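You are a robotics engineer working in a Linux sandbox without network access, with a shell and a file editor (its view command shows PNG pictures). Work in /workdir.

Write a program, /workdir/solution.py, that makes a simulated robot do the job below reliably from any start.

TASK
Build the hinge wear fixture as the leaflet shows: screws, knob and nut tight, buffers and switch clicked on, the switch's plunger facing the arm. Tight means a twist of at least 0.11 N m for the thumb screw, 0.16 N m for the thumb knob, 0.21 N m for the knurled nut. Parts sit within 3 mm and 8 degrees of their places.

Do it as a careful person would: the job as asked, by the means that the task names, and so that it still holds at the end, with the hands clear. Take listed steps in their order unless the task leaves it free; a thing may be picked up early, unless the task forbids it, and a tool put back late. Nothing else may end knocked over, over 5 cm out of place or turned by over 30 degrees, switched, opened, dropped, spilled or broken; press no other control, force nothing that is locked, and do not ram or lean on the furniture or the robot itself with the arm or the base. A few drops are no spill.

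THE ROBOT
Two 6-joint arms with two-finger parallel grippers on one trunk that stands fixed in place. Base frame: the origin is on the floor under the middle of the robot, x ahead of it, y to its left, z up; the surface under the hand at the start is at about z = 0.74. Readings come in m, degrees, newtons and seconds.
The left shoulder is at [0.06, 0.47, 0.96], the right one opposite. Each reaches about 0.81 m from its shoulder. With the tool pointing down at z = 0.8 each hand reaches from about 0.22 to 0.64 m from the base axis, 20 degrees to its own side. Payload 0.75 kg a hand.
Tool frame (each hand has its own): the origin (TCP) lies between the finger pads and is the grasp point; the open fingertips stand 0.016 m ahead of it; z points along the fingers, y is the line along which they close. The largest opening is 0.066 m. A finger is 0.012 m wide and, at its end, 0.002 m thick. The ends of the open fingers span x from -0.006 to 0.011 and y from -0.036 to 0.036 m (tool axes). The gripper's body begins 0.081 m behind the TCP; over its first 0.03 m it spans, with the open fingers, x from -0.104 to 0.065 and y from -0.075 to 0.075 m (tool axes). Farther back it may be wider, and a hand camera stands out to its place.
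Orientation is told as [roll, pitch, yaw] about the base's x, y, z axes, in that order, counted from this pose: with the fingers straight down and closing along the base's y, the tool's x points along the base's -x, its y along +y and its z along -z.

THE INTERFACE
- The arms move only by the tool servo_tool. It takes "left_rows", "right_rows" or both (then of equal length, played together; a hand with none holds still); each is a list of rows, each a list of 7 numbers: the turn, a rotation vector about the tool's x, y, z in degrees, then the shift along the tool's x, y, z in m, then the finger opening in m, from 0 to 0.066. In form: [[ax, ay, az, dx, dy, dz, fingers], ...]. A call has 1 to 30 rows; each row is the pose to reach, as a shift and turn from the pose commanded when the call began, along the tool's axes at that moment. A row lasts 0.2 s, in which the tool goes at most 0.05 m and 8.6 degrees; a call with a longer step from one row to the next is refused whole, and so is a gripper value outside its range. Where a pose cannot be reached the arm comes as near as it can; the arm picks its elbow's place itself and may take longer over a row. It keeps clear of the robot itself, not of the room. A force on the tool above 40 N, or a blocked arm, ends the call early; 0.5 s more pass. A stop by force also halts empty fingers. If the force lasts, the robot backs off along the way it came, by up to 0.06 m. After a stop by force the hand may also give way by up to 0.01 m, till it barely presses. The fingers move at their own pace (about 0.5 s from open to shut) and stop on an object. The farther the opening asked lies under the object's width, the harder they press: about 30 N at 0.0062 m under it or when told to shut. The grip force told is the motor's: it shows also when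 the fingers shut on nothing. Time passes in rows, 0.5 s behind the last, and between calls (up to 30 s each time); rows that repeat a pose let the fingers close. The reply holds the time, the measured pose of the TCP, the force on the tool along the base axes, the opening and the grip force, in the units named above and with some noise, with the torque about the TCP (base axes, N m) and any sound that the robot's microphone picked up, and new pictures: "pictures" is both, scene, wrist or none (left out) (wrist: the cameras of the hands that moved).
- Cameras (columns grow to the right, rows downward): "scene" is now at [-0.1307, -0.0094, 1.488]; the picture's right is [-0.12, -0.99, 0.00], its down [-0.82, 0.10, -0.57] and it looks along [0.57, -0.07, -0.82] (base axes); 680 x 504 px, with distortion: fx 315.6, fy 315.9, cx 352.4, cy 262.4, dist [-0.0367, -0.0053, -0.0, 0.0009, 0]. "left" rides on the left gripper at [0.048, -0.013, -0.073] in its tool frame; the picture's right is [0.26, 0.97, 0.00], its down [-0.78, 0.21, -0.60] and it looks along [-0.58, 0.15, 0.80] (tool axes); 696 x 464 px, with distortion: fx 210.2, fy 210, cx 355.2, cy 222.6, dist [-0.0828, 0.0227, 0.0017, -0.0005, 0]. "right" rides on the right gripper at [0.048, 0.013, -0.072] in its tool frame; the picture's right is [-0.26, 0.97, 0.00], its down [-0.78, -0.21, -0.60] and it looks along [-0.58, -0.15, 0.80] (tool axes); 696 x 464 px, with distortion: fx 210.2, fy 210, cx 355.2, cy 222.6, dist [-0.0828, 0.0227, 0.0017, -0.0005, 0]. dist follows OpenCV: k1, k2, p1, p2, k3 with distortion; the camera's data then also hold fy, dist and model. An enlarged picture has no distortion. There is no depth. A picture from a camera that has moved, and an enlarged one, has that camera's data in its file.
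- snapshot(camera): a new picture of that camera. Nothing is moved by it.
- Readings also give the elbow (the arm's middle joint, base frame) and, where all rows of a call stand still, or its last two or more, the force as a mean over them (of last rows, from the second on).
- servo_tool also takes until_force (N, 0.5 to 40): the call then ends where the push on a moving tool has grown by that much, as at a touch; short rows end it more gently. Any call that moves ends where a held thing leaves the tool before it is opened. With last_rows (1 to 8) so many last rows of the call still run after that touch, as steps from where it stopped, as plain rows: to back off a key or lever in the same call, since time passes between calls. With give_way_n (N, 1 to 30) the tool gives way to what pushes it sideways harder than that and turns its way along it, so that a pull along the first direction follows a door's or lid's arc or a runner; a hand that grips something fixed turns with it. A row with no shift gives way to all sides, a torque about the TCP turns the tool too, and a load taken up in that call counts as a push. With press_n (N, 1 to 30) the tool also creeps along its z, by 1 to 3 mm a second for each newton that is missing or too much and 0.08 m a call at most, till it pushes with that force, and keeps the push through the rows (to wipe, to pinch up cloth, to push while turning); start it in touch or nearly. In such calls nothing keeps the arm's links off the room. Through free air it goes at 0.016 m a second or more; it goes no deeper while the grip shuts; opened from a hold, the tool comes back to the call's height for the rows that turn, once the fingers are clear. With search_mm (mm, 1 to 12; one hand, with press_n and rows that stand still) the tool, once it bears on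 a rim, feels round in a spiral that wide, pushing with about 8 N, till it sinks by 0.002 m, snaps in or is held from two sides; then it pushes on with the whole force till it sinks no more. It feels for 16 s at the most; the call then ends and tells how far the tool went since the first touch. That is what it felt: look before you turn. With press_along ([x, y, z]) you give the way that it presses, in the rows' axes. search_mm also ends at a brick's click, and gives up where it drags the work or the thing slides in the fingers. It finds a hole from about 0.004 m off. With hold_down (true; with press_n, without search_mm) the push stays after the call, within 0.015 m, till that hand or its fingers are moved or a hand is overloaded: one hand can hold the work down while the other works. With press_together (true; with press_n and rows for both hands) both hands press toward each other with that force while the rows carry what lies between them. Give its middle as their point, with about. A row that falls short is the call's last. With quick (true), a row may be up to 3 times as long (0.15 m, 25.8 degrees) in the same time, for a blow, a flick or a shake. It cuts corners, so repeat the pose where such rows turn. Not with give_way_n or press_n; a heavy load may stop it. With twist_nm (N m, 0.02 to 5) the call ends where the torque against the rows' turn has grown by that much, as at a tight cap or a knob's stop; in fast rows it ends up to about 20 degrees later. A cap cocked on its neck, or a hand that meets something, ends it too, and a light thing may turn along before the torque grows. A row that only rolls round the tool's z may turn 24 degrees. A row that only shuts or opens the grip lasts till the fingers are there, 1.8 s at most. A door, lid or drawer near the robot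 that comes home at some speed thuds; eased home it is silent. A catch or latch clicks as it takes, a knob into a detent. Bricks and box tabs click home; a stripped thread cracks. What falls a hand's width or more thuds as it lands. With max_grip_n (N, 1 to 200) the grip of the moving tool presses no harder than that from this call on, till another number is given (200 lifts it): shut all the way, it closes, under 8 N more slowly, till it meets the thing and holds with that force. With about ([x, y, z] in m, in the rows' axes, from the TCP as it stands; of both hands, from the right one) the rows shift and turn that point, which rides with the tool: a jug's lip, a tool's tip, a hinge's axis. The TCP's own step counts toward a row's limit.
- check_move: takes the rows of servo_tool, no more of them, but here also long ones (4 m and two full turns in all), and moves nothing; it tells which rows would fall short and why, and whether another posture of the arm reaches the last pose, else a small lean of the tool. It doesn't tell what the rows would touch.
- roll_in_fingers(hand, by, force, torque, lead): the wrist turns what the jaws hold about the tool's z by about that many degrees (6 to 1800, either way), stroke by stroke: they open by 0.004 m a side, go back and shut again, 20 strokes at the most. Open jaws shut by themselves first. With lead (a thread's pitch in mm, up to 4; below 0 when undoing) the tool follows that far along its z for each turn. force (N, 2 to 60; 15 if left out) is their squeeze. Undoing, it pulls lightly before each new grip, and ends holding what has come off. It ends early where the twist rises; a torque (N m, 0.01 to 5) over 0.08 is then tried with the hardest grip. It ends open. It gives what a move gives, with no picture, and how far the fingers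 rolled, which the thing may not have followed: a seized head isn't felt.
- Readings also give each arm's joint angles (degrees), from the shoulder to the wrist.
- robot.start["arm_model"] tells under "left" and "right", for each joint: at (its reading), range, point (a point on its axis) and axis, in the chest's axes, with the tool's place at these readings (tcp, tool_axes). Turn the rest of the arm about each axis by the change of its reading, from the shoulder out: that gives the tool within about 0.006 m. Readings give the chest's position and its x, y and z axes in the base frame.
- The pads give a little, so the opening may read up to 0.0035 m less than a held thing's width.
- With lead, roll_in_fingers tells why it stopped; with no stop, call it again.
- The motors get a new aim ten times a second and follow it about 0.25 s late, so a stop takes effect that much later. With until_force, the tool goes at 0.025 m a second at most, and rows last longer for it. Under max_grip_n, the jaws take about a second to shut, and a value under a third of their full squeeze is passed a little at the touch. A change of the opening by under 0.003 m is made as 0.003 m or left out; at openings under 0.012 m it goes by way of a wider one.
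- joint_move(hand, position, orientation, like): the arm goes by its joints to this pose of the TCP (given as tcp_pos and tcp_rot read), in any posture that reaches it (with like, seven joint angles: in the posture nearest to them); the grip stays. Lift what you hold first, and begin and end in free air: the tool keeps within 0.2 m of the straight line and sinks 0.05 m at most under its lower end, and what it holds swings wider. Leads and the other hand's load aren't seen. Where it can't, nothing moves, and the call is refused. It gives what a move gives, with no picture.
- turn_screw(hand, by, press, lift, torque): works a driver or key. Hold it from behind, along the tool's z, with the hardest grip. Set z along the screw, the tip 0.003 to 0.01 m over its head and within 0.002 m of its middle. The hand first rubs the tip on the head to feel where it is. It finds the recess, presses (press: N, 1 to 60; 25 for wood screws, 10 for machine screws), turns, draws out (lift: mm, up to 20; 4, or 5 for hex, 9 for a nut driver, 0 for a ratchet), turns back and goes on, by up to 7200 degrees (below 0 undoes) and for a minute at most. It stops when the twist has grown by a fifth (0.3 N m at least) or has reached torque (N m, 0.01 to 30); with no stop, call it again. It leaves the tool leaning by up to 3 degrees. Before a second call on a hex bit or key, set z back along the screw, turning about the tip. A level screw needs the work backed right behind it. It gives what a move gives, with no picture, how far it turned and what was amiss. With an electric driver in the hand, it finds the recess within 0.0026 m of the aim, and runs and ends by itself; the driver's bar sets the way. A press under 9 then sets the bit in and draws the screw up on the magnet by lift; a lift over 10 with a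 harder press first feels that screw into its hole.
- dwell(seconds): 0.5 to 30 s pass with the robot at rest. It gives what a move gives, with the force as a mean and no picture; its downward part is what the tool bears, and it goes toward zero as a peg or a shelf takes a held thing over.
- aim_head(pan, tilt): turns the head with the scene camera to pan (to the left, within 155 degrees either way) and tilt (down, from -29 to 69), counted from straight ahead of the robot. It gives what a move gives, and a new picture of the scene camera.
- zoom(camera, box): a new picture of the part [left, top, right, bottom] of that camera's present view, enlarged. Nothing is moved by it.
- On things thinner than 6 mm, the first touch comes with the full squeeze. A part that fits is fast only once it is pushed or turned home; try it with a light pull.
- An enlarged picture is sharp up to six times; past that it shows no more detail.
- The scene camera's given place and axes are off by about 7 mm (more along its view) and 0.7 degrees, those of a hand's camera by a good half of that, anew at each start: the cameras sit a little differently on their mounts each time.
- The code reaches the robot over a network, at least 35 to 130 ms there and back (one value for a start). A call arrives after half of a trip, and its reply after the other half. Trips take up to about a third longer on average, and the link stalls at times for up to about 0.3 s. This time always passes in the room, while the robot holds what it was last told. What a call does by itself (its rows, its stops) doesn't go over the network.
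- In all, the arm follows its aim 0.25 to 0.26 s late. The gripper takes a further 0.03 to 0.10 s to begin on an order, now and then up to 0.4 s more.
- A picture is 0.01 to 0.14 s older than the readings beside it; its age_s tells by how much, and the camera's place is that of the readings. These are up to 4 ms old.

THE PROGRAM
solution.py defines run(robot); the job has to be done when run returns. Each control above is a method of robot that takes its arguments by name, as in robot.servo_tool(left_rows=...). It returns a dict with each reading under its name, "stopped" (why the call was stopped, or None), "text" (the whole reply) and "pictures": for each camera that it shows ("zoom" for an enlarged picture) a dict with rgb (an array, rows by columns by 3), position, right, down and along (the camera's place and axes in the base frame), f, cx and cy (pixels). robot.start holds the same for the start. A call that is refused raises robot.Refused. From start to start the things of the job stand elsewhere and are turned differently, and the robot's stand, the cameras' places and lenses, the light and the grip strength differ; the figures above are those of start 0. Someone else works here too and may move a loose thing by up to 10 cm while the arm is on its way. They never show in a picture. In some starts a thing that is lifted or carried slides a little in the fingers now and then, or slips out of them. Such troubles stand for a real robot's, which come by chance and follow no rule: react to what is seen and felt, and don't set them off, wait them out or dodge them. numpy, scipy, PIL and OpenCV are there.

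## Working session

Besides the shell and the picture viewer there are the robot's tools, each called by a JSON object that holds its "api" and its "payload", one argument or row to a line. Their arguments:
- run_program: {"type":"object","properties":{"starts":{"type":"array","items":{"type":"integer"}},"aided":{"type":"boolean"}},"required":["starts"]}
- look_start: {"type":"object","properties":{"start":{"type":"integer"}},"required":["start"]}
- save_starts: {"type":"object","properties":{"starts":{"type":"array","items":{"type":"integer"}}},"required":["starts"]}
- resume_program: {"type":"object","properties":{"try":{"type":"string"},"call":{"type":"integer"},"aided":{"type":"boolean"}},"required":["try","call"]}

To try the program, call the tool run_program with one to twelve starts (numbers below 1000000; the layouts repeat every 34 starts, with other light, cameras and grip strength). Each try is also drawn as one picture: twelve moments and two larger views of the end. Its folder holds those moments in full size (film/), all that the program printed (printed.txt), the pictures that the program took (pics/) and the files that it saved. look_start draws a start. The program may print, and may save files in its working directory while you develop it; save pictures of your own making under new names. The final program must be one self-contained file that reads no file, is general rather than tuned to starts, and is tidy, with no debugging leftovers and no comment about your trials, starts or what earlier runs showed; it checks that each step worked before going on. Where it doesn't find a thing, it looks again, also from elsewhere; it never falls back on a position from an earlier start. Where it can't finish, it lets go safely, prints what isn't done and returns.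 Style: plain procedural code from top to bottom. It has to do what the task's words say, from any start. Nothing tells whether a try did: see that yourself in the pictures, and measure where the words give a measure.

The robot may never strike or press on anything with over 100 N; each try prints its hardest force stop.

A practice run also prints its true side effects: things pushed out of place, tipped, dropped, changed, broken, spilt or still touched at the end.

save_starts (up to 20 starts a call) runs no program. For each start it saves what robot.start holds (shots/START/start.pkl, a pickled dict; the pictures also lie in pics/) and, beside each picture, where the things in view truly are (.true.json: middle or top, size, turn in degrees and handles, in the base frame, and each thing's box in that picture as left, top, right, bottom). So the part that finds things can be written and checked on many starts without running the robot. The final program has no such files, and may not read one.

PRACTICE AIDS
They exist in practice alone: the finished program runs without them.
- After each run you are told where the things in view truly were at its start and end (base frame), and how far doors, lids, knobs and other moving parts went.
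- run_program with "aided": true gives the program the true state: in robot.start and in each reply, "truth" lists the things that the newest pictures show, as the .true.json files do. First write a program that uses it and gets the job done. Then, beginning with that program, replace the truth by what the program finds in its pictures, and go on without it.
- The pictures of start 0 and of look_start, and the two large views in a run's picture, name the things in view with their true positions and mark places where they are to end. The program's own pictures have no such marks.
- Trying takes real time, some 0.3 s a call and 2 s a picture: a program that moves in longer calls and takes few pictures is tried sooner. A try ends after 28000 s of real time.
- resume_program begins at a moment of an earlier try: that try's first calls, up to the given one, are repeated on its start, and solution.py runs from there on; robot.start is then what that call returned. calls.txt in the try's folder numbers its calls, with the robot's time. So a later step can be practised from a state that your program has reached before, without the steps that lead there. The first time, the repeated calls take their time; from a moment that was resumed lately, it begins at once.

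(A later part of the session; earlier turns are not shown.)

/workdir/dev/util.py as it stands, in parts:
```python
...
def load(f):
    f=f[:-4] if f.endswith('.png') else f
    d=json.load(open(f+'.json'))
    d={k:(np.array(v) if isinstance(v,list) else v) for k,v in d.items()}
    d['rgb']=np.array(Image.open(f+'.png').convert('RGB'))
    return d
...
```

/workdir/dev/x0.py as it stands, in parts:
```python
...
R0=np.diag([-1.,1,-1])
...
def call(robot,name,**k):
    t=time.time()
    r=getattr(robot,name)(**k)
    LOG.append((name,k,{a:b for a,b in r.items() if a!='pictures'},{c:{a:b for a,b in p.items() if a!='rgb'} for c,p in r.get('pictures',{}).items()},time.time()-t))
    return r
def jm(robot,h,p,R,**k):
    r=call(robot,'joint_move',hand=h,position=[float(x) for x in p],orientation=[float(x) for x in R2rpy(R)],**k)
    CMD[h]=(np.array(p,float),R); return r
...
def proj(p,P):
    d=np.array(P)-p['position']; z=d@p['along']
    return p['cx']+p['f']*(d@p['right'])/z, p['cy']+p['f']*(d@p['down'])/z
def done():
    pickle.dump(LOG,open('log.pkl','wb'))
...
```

View /workdir/start0/pics/000_scene.png

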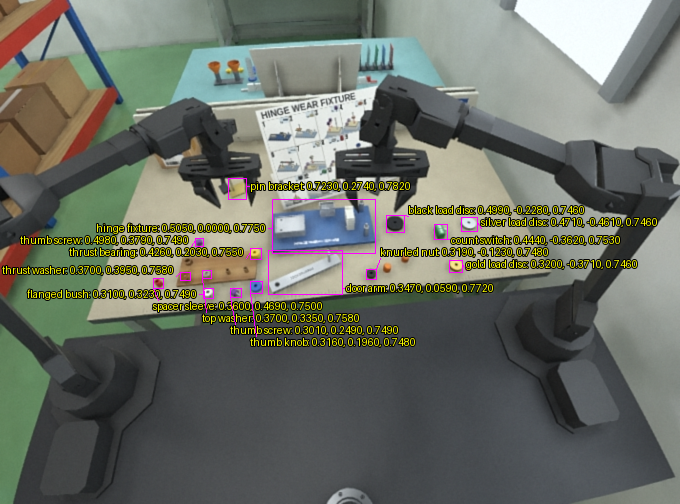

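```bash
cd /workdir; ls runs/002_start0/pics runs/003_start0/pics runs/005_start0/pics runs/006_start0/pics| head -150; cat mont.py; python -c "
import json
d=json.load(open('shots/0/pics/000_scene.true.json'))
for t in d if isinstance(d,list) else d['things']: print(t)
"
```

```text
runs/002_start0/pics:
000_left.json
000_left.png
000_right.json
000_right.png
000_scene.json
000_scene.png
003_scene.json
003_scene.png
004_zoom.json
004_zoom.png
005_zoom.json
005_zoom.png
006_zoom.json
006_zoom.png
007_zoom.json
007_zoom.png
008_zoom.json
008_zoom.png
009_zoom.json
009_zoom.png
010_zoom.json
010_zoom.png
011_zoom.json
011_zoom.png
012_zoom.json
012_zoom.png

runs/003_start0/pics:
000_left.json
000_left.png
000_right.json
000_right.png
000_scene.json
000_scene.png
003_scene.json
003_scene.png
004_zoom.json
004_zoom.png
006_zoom.json
006_zoom.png
010_right.json
010_right.png
011_left.json
011_left.png
015_left.json
015_left.png
016_zoom.json
016_zoom.png
102_zoom.json
102_zoom.png
104_zoom.json
104_zoom.png
107_zoom.json
107_zoom.png

runs/005_start0/pics:
000_left.json
000_left.png
000_right.json
000_right.png
000_scene.json
000_scene.png

runs/006_start0/pics:
000_left.json
000_left.png
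000_right.json
000_right.png
000_scene.json
000_scene.png
003_scene.json
003_scene.png
006_zoom.json
006_zoom.png
009_zoom.json
009_zoom.png
011_zoom.json
011_zoom.png
013_zoom.json
013_zoom.png
016_zoom.json
016_zoom.png
021_zoom.json
021_zoom.png
023_zoom.json
023_zoom.png
025_zoom.json
025_zoom.png
028_zoom.json
028_zoom.png
030_zoom.json
030_zoom.png
037_zoom.json
037_zoom.png
042_zoom.json
042_zoom.png
047_zoom.json
047_zoom.png
052_zoom.json
052_zoom.png
056_zoom.json
056_zoom.png
061_zoom.json
061_zoom.png
067_zoom.json
067_zoom.png
071_zoom.json
071_zoom.png
076_zoom.json
076_zoom.png
081_zoom.json
081_zoom.png
086_zoom.json
086_zoom.png
091_zoom.json
091_zoom.png
095_zoom.json
095_zoom.png
100_zoom.json
100_zoom.png
107_zoom.json
107_zoom.png
111_zoom.json
111_zoom.png
116_zoom.json
116_zoom.png
121_zoom.json
121_zoom.png
126_zoom.json
126_zoom.png
130_zoom.json
130_zoom.png
135_zoom.json
135_zoom.png
139_zoom.json
139_zoom.png
144_zoom.json
144_zoom.png
149_zoom.json
149_zoom.png
153_zoom.json
153_zoom.png
158_zoom.json
158_zoom.png
162_zoom.json
162_zoom.png
167_zoom.json
167_zoom.png
171_zoom.json
import sys
from PIL import Image
# usage: mont.py out cols scale files...
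out,cols,sc=sys.argv[1],int(sys.argv[2]),float(sys.argv[3])
ims=[Image.open(f).convert('RGB') for f in sys.argv[4:]]
ims=[m.resize((int(m.width*sc),int(m.height*sc)),Image.LANCZOS) for m in ims]
w=max(m.width for m in ims);h=max(m.height for m in ims)
W=Image.new('RGB',(w*cols,h*((len(ims)+cols-1)//cols)))
for i,m in enumerate(ims): W.paste(m,((i%cols)*w,(i//cols)*h))
W.save(out)
{'name': 'hinge fixture', 'centre': [0.505, 0.0, 0.775], 'size': [0.31, 0.15, 0.069], 'yaw': -90.0, 'tilt': 0, 'foot_top_z': [0.74, 0.809], 'box': [272, 199, 375, 253]}
{'name': 'pin bracket', 'centre': [0.723, 0.274, 0.782], 'size': [0.08, 0.054, 0.085], 'yaw': 116.0, 'tilt': 0, 'foot_top_z': [0.74, 0.825], 'box': [228, 178, 246, 199]}
{'name': 'thrust washer', 'centre': [0.37, 0.395, 0.758], 'size': [0.026, 0.026, 0.004], 'yaw': -90.0, 'tilt': 0, 'foot_top_z': [0.756, 0.76], 'box': [180, 272, 190, 280]}
{'name': 'thrust bearing', 'centre': [0.426, 0.203, 0.755], 'size': [0.028, 0.028, 0.014], 'yaw': -131.0, 'tilt': 0, 'foot_top_z': [0.748, 0.762], 'box': [250, 248, 261, 259]}
{'name': 'door arm', 'centre': [0.347, 0.059, 0.772], 'size': [0.21, 0.034, 0.065], 'yaw': -68.0, 'tilt': 0, 'foot_top_z': [0.74, 0.805], 'box': [268, 250, 342, 294]}
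{'name': 'flanged bush', 'centre': [0.31, 0.323, 0.749], 'size': [0.024, 0.024, 0.019], 'yaw': -44.0, 'tilt': 0, 'foot_top_z': [0.74, 0.758], 'box': [203, 288, 213, 298]}
{'name': 'spacer sleeve', 'centre': [0.36, 0.469, 0.75], 'size': [0.018, 0.018, 0.02], 'yaw': 175.0, 'tilt': 0, 'foot_top_z': [0.74, 0.76], 'box': [153, 278, 163, 288]}
{'name': 'top washer', 'centre': [0.37, 0.335, 0.758], 'size': [0.022, 0.022, 0.004], 'yaw': -90.0, 'tilt': 0, 'foot_top_z': [0.756, 0.76], 'box': [202, 270, 211, 278]}
{'name': 'black load disc', 'centre': [0.499, -0.228, 0.746], 'size': [0.056, 0.056, 0.012], 'yaw': -46.0, 'tilt': 0, 'foot_top_z': [0.74, 0.752], 'box': [386, 215, 404, 232]}
{'name': 'silver load disc', 'centre': [0.471, -0.461, 0.746], 'size': [0.046, 0.046, 0.012], 'yaw': -124.0, 'tilt': 0, 'foot_top_z': [0.74, 0.752], 'box': [461, 217, 477, 231]}
{'name': 'gold load disc', 'centre': [0.32, -0.371, 0.746], 'size': [0.036, 0.036, 0.012], 'yaw': 136.0, 'tilt': 0, 'foot_top_z': [0.74, 0.752], 'box': [449, 260, 462, 272]}
{'name': 'thumb screw', 'centre': [0.498, 0.379, 0.749], 'size': [0.019, 0.019, 0.028], 'yaw': 20.0, 'tilt': 90, 'foot_top_z': [0.74, 0.759], 'box': [195, 238, 203, 246]}
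{'name': 'thumb screw', 'centre': [0.301, 0.249, 0.749], 'size': [0.019, 0.019, 0.028], 'yaw': -125.0, 'tilt': 90, 'foot_top_z': [0.74, 0.759], 'box': [230, 288, 241, 297]}
{'name': 'thumb knob', 'centre': [0.316, 0.196, 0.748], 'size': [0.032, 0.032, 0.016], 'yaw': 75.0, 'tilt': 0, 'foot_top_z': [0.74, 0.756], 'box': [250, 281, 262, 293]}
{'name': 'knurled nut', 'centre': [0.319, -0.123, 0.748], 'size': [0.028, 0.028, 0.016], 'yaw': -90.0, 'tilt': 0, 'foot_top_z': [0.74, 0.756], 'box': [366, 269, 376, 279]}
{'name': 'count switch', 'centre': [0.444, -0.362, 0.753], 'size': [0.04, 0.032, 0.027], 'yaw': 4.0, 'tilt': 0, 'foot_top_z': [0.74, 0.767], 'box': [434, 224, 447, 239]}
```

```bash
cd /workdir; python mont.py /tmp/m.png 3 0.75 runs/002_start0/pics/00[4-9]_zoom.png runs/002_start0/pics/01[0-2]_zoom.png; ls runs/006_start0/pics/*zoom.png | wc -l
```

```text
80
```

View /tmp/m.png

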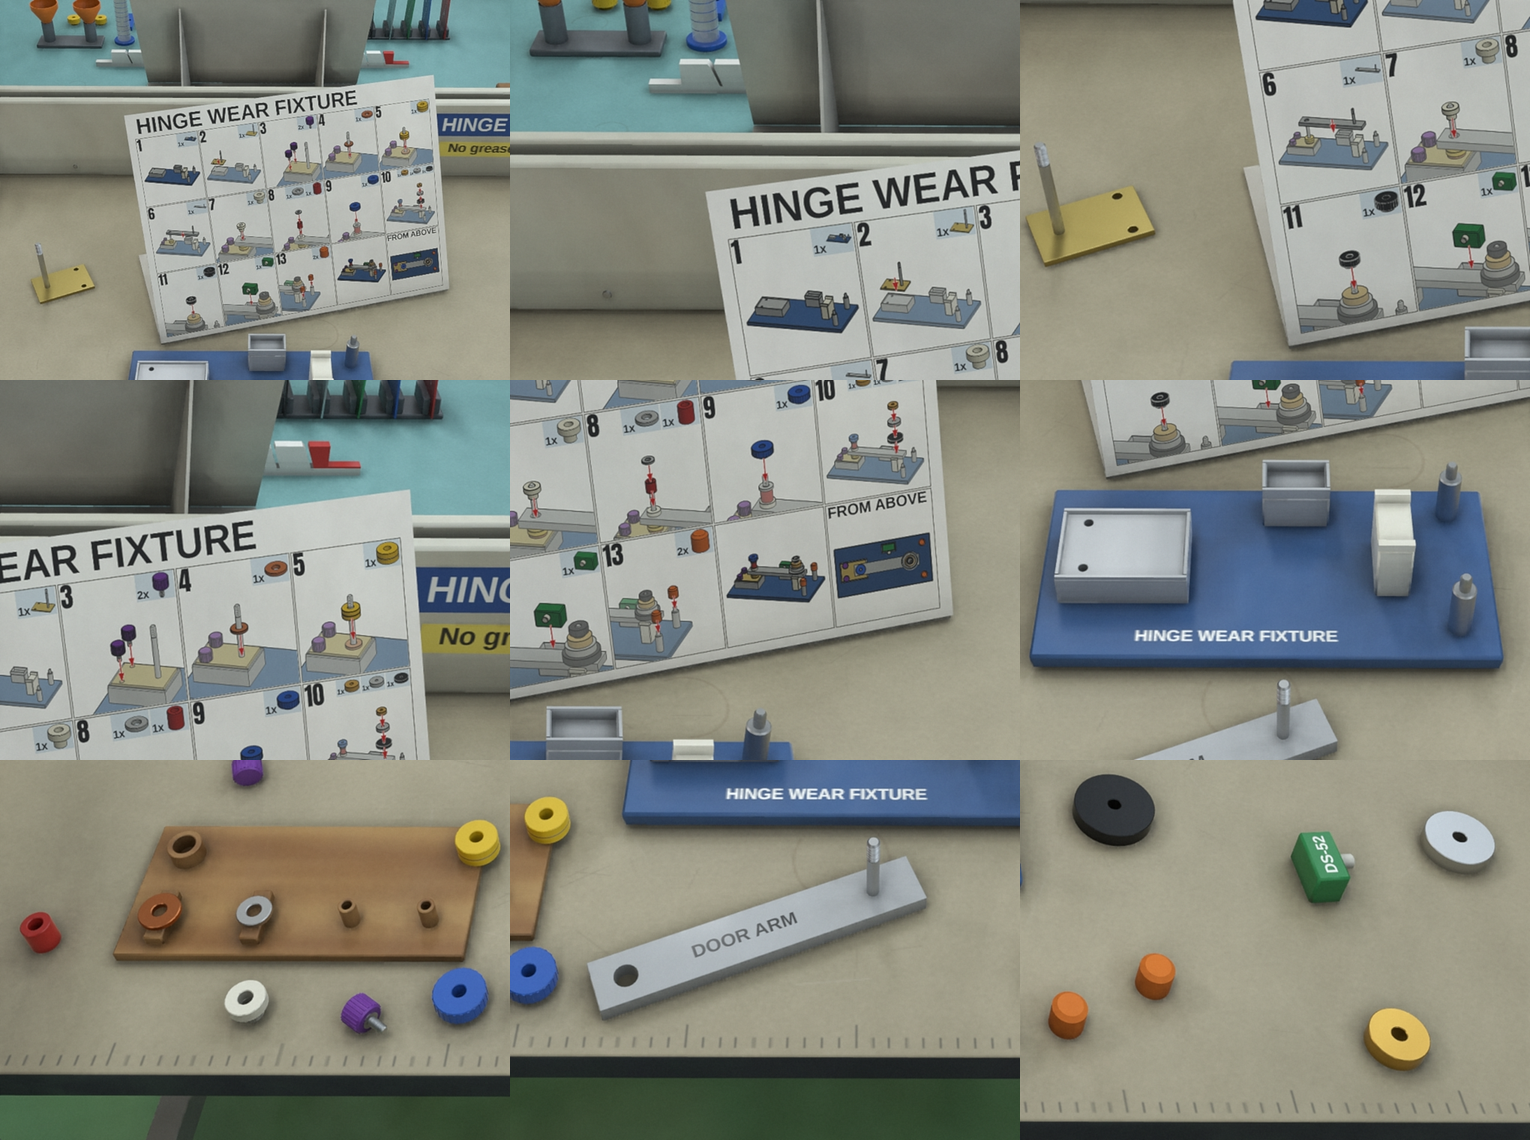

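```bash
cd /workdir; F=(runs/006_start0/pics/*zoom.png); L=""; for i in $(seq 0 79); do L="$L ${F[$i]}"; done; python mont.py /tmp/m.png 10 0.28 $L
```

```text
(no output)
```

View /tmp/m.png

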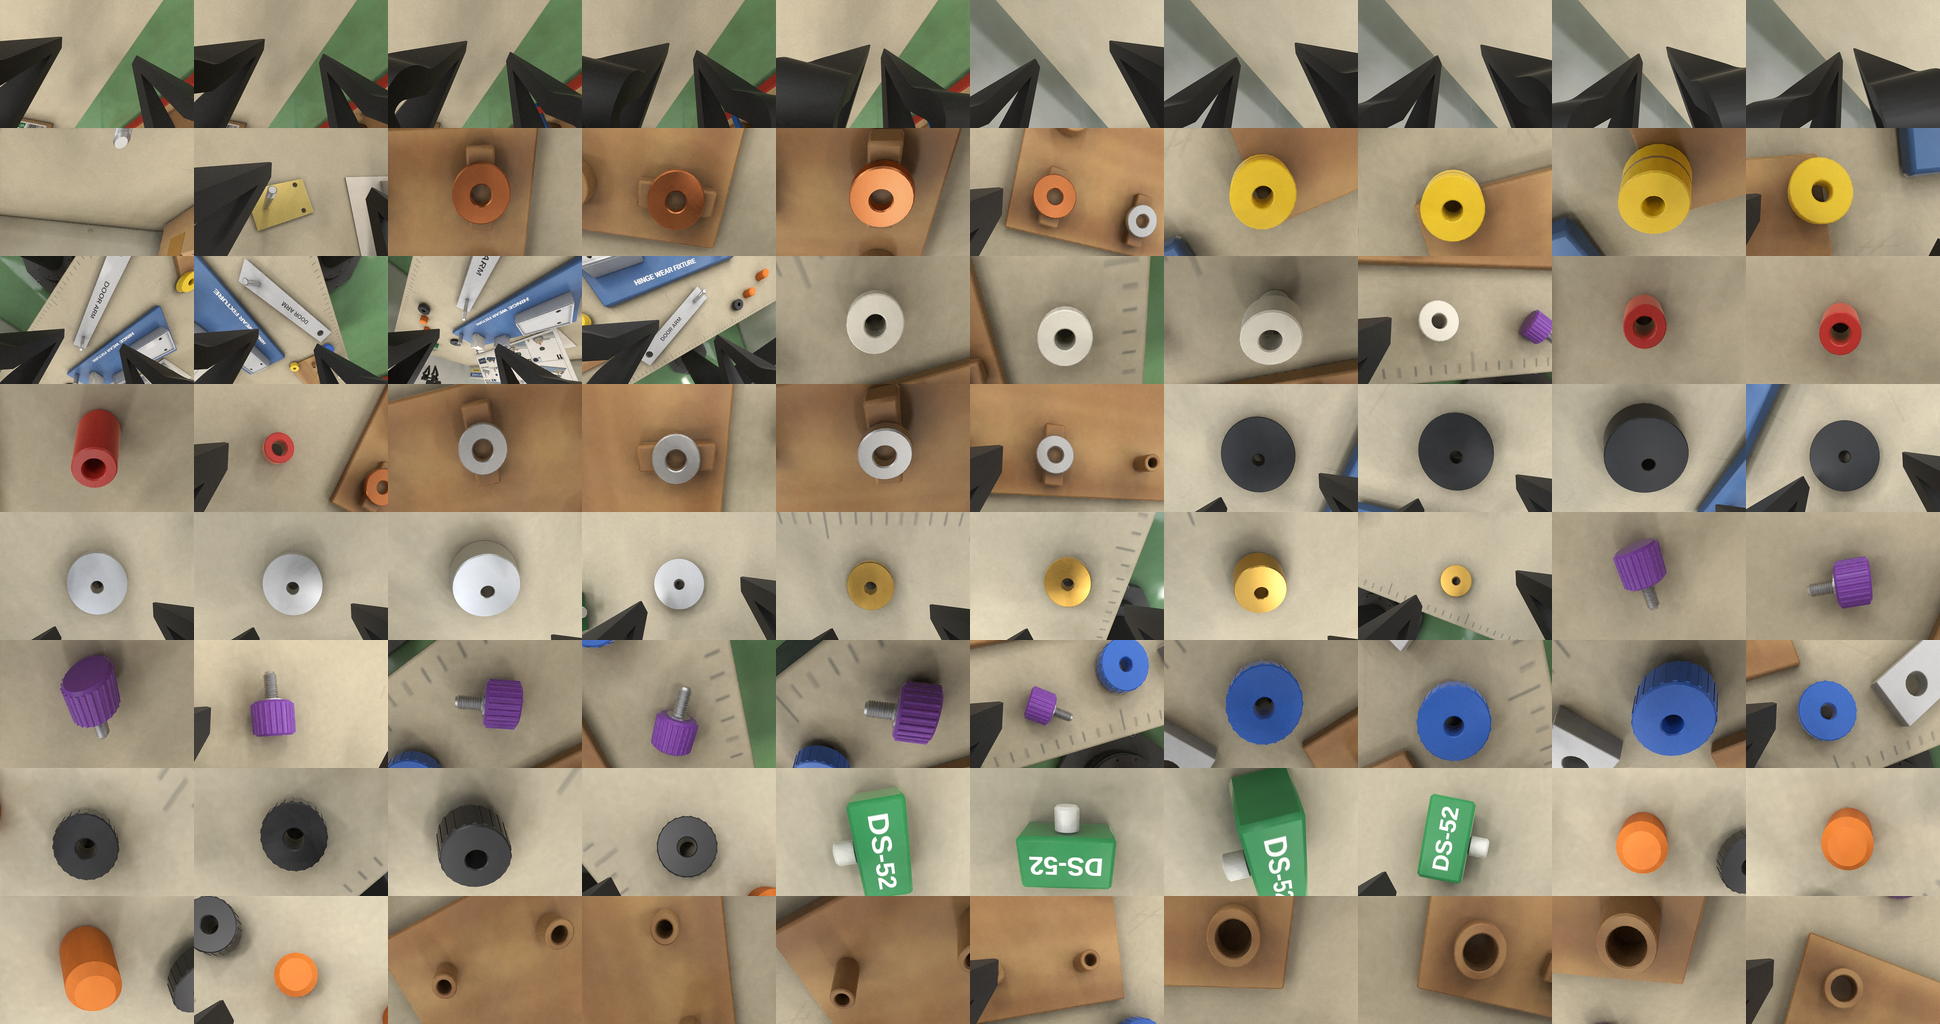

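```bash
cd /workdir; python mont.py /tmp/m.png 3 0.8 runs/003_start0/pics/004_zoom.png runs/003_start0/pics/006_zoom.png runs/003_start0/pics/010_right.png runs/003_start0/pics/016_zoom.png runs/003_start0/pics/102_zoom.png runs/003_start0/pics/107_zoom.png; python -c "
import pickle
L=pickle.load(open('runs/007_start13/log.pkl','rb'))
print(L[8][2]['text']); print(L[8][2].keys()); print(L[0][2]['text'])
L=pickle.load(open('runs/006_start0/log.pkl','rb'))
z=[l for l in L if l[0]=='zoom'][3]; print(z[1],z[2],z[3])
"
```

```text
time: 15.0
left_tcp_pos: [0.645, 0.0858, 0.7863]
left_tcp_rot: [0.1, -39.2, -32.2]
left_force: [25.1, -13.0, 2.3]
left_wrist_torque: [0.07, 0.21, 0.1]
left_finger_gap: 0.0
left_finger_force: 25.8
left_joint angles: [33.6, 62.2, 0.0, 48.5, -1.9, 30.1, 2.7]
left_elbow: [0.304, 0.3079, 1.0472]
right_tcp_pos: [0.5495, -0.1788, 0.7873]
right_tcp_rot: [-0.1, -25.4, 30.2]
right_force: [21.1, 10.3, 0.1]
right_wrist_torque: [0.03, 0.23, -0.01]
right_finger_gap: 0.0155
right_finger_force: 33.4
right_joint angles: [30.9, 41.3, 0.0, 85.2, -0.8, 28.1, 1.3]
right_elbow: [0.268, -0.3451, 1.146]
left joints allow a turn about the tool's z of: [170.0, -170.0]
right joints allow a turn about the tool's z of: [170.0, -170.0]
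chest position: [0.0001, 0.0001, 0.9601]
chest axes: [[1.0, 0.0, -0.0003], [0.0, 1.0, 0.0], [0.0003, 0.0, 1.0]]
head pan, tilt: [3.9, 55.0]
dict_keys(['stopped', 'text', 'time', 'left_tcp_pos', 'left_tcp_rot', 'left_force', 'left_wrist_torque', 'left_finger_gap', 'left_finger_force', 'left_joint angles', 'left_elbow', 'right_tcp_pos', 'right_tcp_rot', 'right_force', 'right_wrist_torque', 'right_finger_gap', 'right_finger_force', 'right_joint angles', 'right_elbow', "left joints allow a turn about the tool's z of", "right joints allow a turn about the tool's z of", 'chest position', 'chest axes', 'head pan, tilt', 'truth'])
time: 1.8
left_tcp_pos: [0.621, 0.0994, 0.8719]
left_tcp_rot: [-0.2, -36.1, -33.1]
left_force: [-12.8, 9.0, 0.5]
left_wrist_torque: [0.11, 0.19, 0.04]
left_finger_gap: 0.0659
left_finger_force: 0.1
left_joint angles: [33.5, 49.0, 0.0, 56.3, -0.1, 38.7, 0.3]
left_elbow: [0.2811, 0.324, 1.112]
right_tcp_pos: [0.3558, -0.2182, 1.0146]
right_tcp_rot: [-0.6, 0.6, 0.1]
right_force: [-0.6, 0.3, -0.5]
right_wrist_torque: [0.09, 0.03, -0.01]
right_finger_gap: 0.0659
right_finger_force: 0.0
right_joint angles: [40.4, 6.6, 0.0, 90.5, 0.0, 83.8, 40.3]
right_elbow: [0.131, -0.4092, 1.251]
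chest position: [-0.0001, 0.0001, 0.9601]
chest axes: [[1.0, 0.0, 0.0], [0.0, 1.0, 0.0], [0.0, 0.0, 1.0]]
head pan, tilt: [3.9, 55.0]
{'camera': 'left', 'box': [174, 100, 522, 332], 'what': 'finger'} {'stopped': None, 'text': '1.85 times; it has an f, cx and cy of its own', '1.85 times; it has an f, cx and cy of its own': '', 'truth': [{'name': 'hinge fixture', 'centre': [0.505, 0.0, 0.775], 'size': [0.31, 0.15, 0.069], 'yaw': -90.0, 'tilt': 0, 'foot_top_z': [0.74, 0.809]}, {'name': 'pin bracket', 'centre': [0.723, 0.274, 0.782], 'size': [0.08, 0.054, 0.085], 'yaw': 116.0, 'tilt': 0, 'foot_top_z': [0.74, 0.825]}, {'name': 'thrust washer', 'centre': [0.37, 0.395, 0.758], 'size': [0.026, 0.026, 0.004], 'yaw': -90.0, 'tilt': 0, 'foot_top_z': [0.756, 0.76]}, {'name': 'thrust bearing', 'centre': [0.426, 0.203, 0.755], 'size': [0.028, 0.028, 0.014], 'yaw': -131.0, 'tilt': 0, 'foot_top_z': [0.748, 0.762]}, {'name': 'door arm', 'centre': [0.347, 0.059, 0.772], 'size': [0.21, 0.034, 0.065], 'yaw': -68.0, 'tilt': 0, 'foot_top_z': [0.74, 0.805]}, {'name': 'flanged bush', 'centre': [0.31, 0.323, 0.749], 'size': [0.024, 0.024, 0.019], 'yaw': -44.0, 'tilt': 0, 'foot_top_z': [0.74, 0.758]}, {'name': 'spacer sleeve', 'centre': [0.36, 0.469, 0.75], 'size': [0.018, 0.018, 0.02], 'yaw': 175.0, 'tilt': 0, 'foot_top_z': [0.74, 0.76]}, {'name': 'top washer', 'centre': [0.37, 0.335, 0.758], 'size': [0.022, 0.022, 0.004], 'yaw': -90.0, 'tilt': 0, 'foot_top_z': [0.756, 0.76]}, {'name': 'black load disc', 'centre': [0.499, -0.228, 0.746], 'size': [0.056, 0.056, 0.012], 'yaw': -46.0, 'tilt': 0, 'foot_top_z': [0.74, 0.752]}, {'name': 'silver load disc', 'centre': [0.471, -0.461, 0.746], 'size': [0.046, 0.046, 0.012], 'yaw': -124.0, 'tilt': 0, 'foot_top_z': [0.74, 0.752]}, {'name': 'gold load disc',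 'centre': [0.32, -0.371, 0.746], 'size': [0.036, 0.036, 0.012], 'yaw': 136.0, 'tilt': 0, 'foot_top_z': [0.74, 0.752]}, {'name': 'thumb screw', 'centre': [0.498, 0.379, 0.749], 'size': [0.019, 0.019, 0.028], 'yaw': 20.0, 'tilt': 90, 'foot_top_z': [0.74, 0.759]}, {'name': 'thumb screw', 'centre': [0.301, 0.249, 0.749], 'size': [0.019, 0.019, 0.028], 'yaw': -125.0, 'tilt': 90, 'foot_top_z': [0.74, 0.759]}, {'name': 'thumb knob', 'centre': [0.316, 0.196, 0.748], 'size': [0.032, 0.032, 0.016], 'yaw': 75.0, 'tilt': 0, 'foot_top_z': [0.74, 0.756]}, {'name': 'knurled nut', 'centre': [0.319, -0.123, 0.748], 'size': [0.028, 0.028, 0.016], 'yaw': -90.0, 'tilt': 0, 'foot_top_z': [0.74, 0.756]}, {'name': 'count switch', 'centre': [0.444, -0.362, 0.753], 'size': [0.04, 0.032, 0.027], 'yaw': 4.0, 'tilt': 0, 'foot_top_z': [0.74, 0.767]}]} {'zoom': {'position': array([0.4738, 0.5544, 0.9264]), 'right': array([-0.4733,  0.8809,  0.0028]), 'down': array([0.7178, 0.3837, 0.581 ]), 'along': array([ 0.5107,  0.2771, -0.8139]), 'f': 388.6, 'cx': 362.3, 'cy': 244.5, 'age_s': 0.118}}
```

View /tmp/m.png

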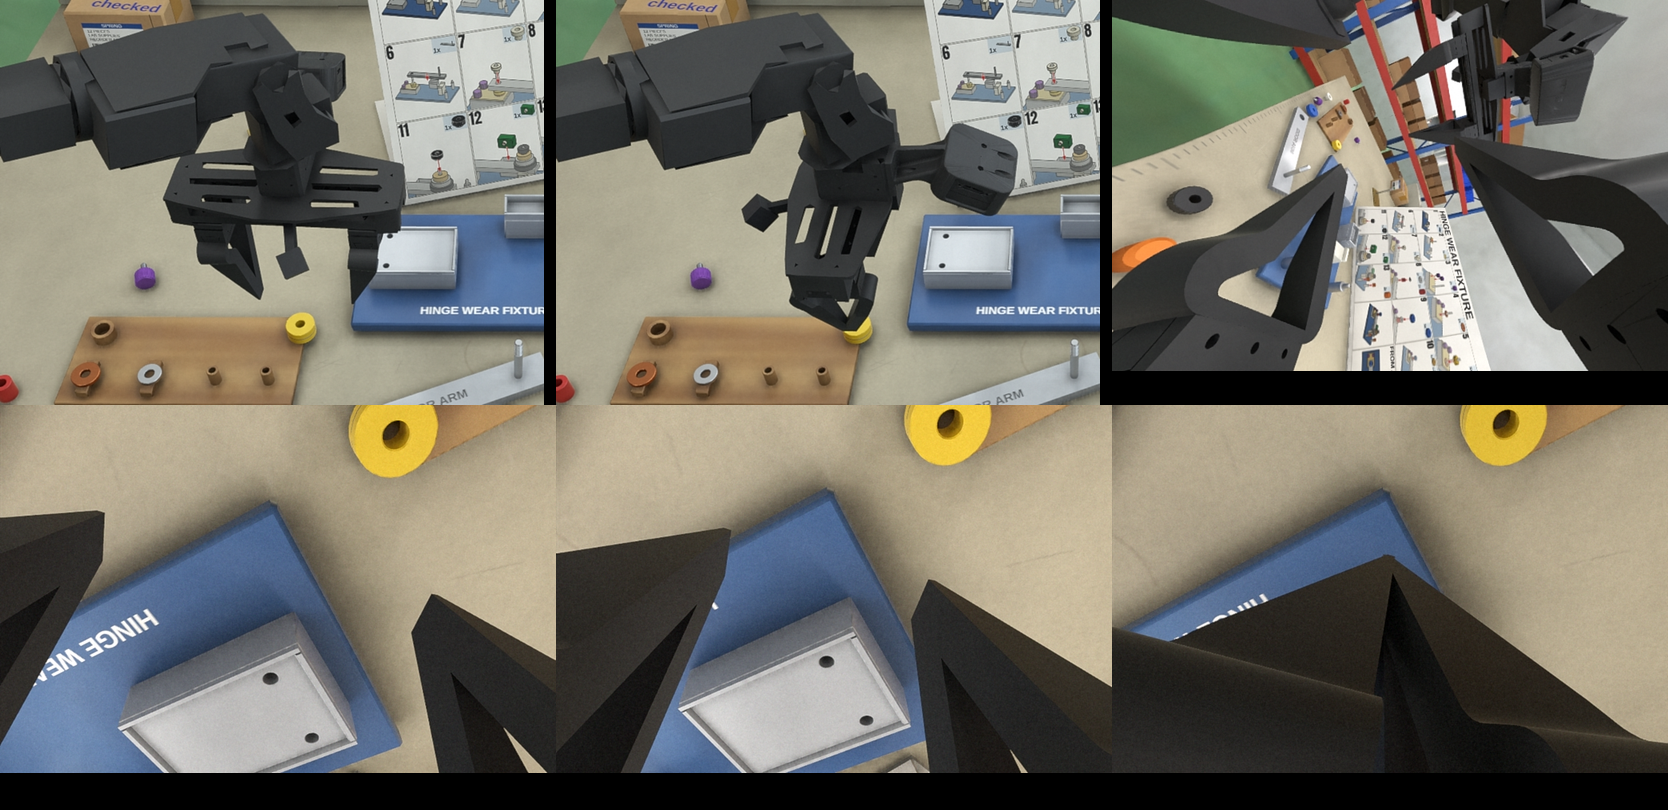

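```bash
cd /workdir; cat dev/x0.py > solution.py; cat >> solution.py <<'EOF'
def run(robot):
    for h,s in (('left',1),('right',-1)):
        jm(robot,h,[0.30,0.5*s,1.05],R0)
    r=call(robot,'aim_head',pan=0,tilt=55)
    p=r['pictures']['scene']; H,W=p['rgb'].shape[:2]
    uv=np.array([proj(p,[x,y,0.74]) for x in (0.15,0.88) for y in (-0.76,0.76)])
    lo=np.maximum(uv.min(0),0); hi=np.minimum(uv.max(0),[W,H])
    w=(hi[0]-lo[0])/4+9; hh=(hi[1]-lo[1])/2+6
    for top in (lo[1],hi[1]-hh):
        for left in np.linspace(lo[0],hi[0]-w,4):
            call(robot,'zoom',camera='scene',box=[float(x) for x in (left,top,left+w,top+hh)])
    done()
EOF
```

```text
(no output)
```

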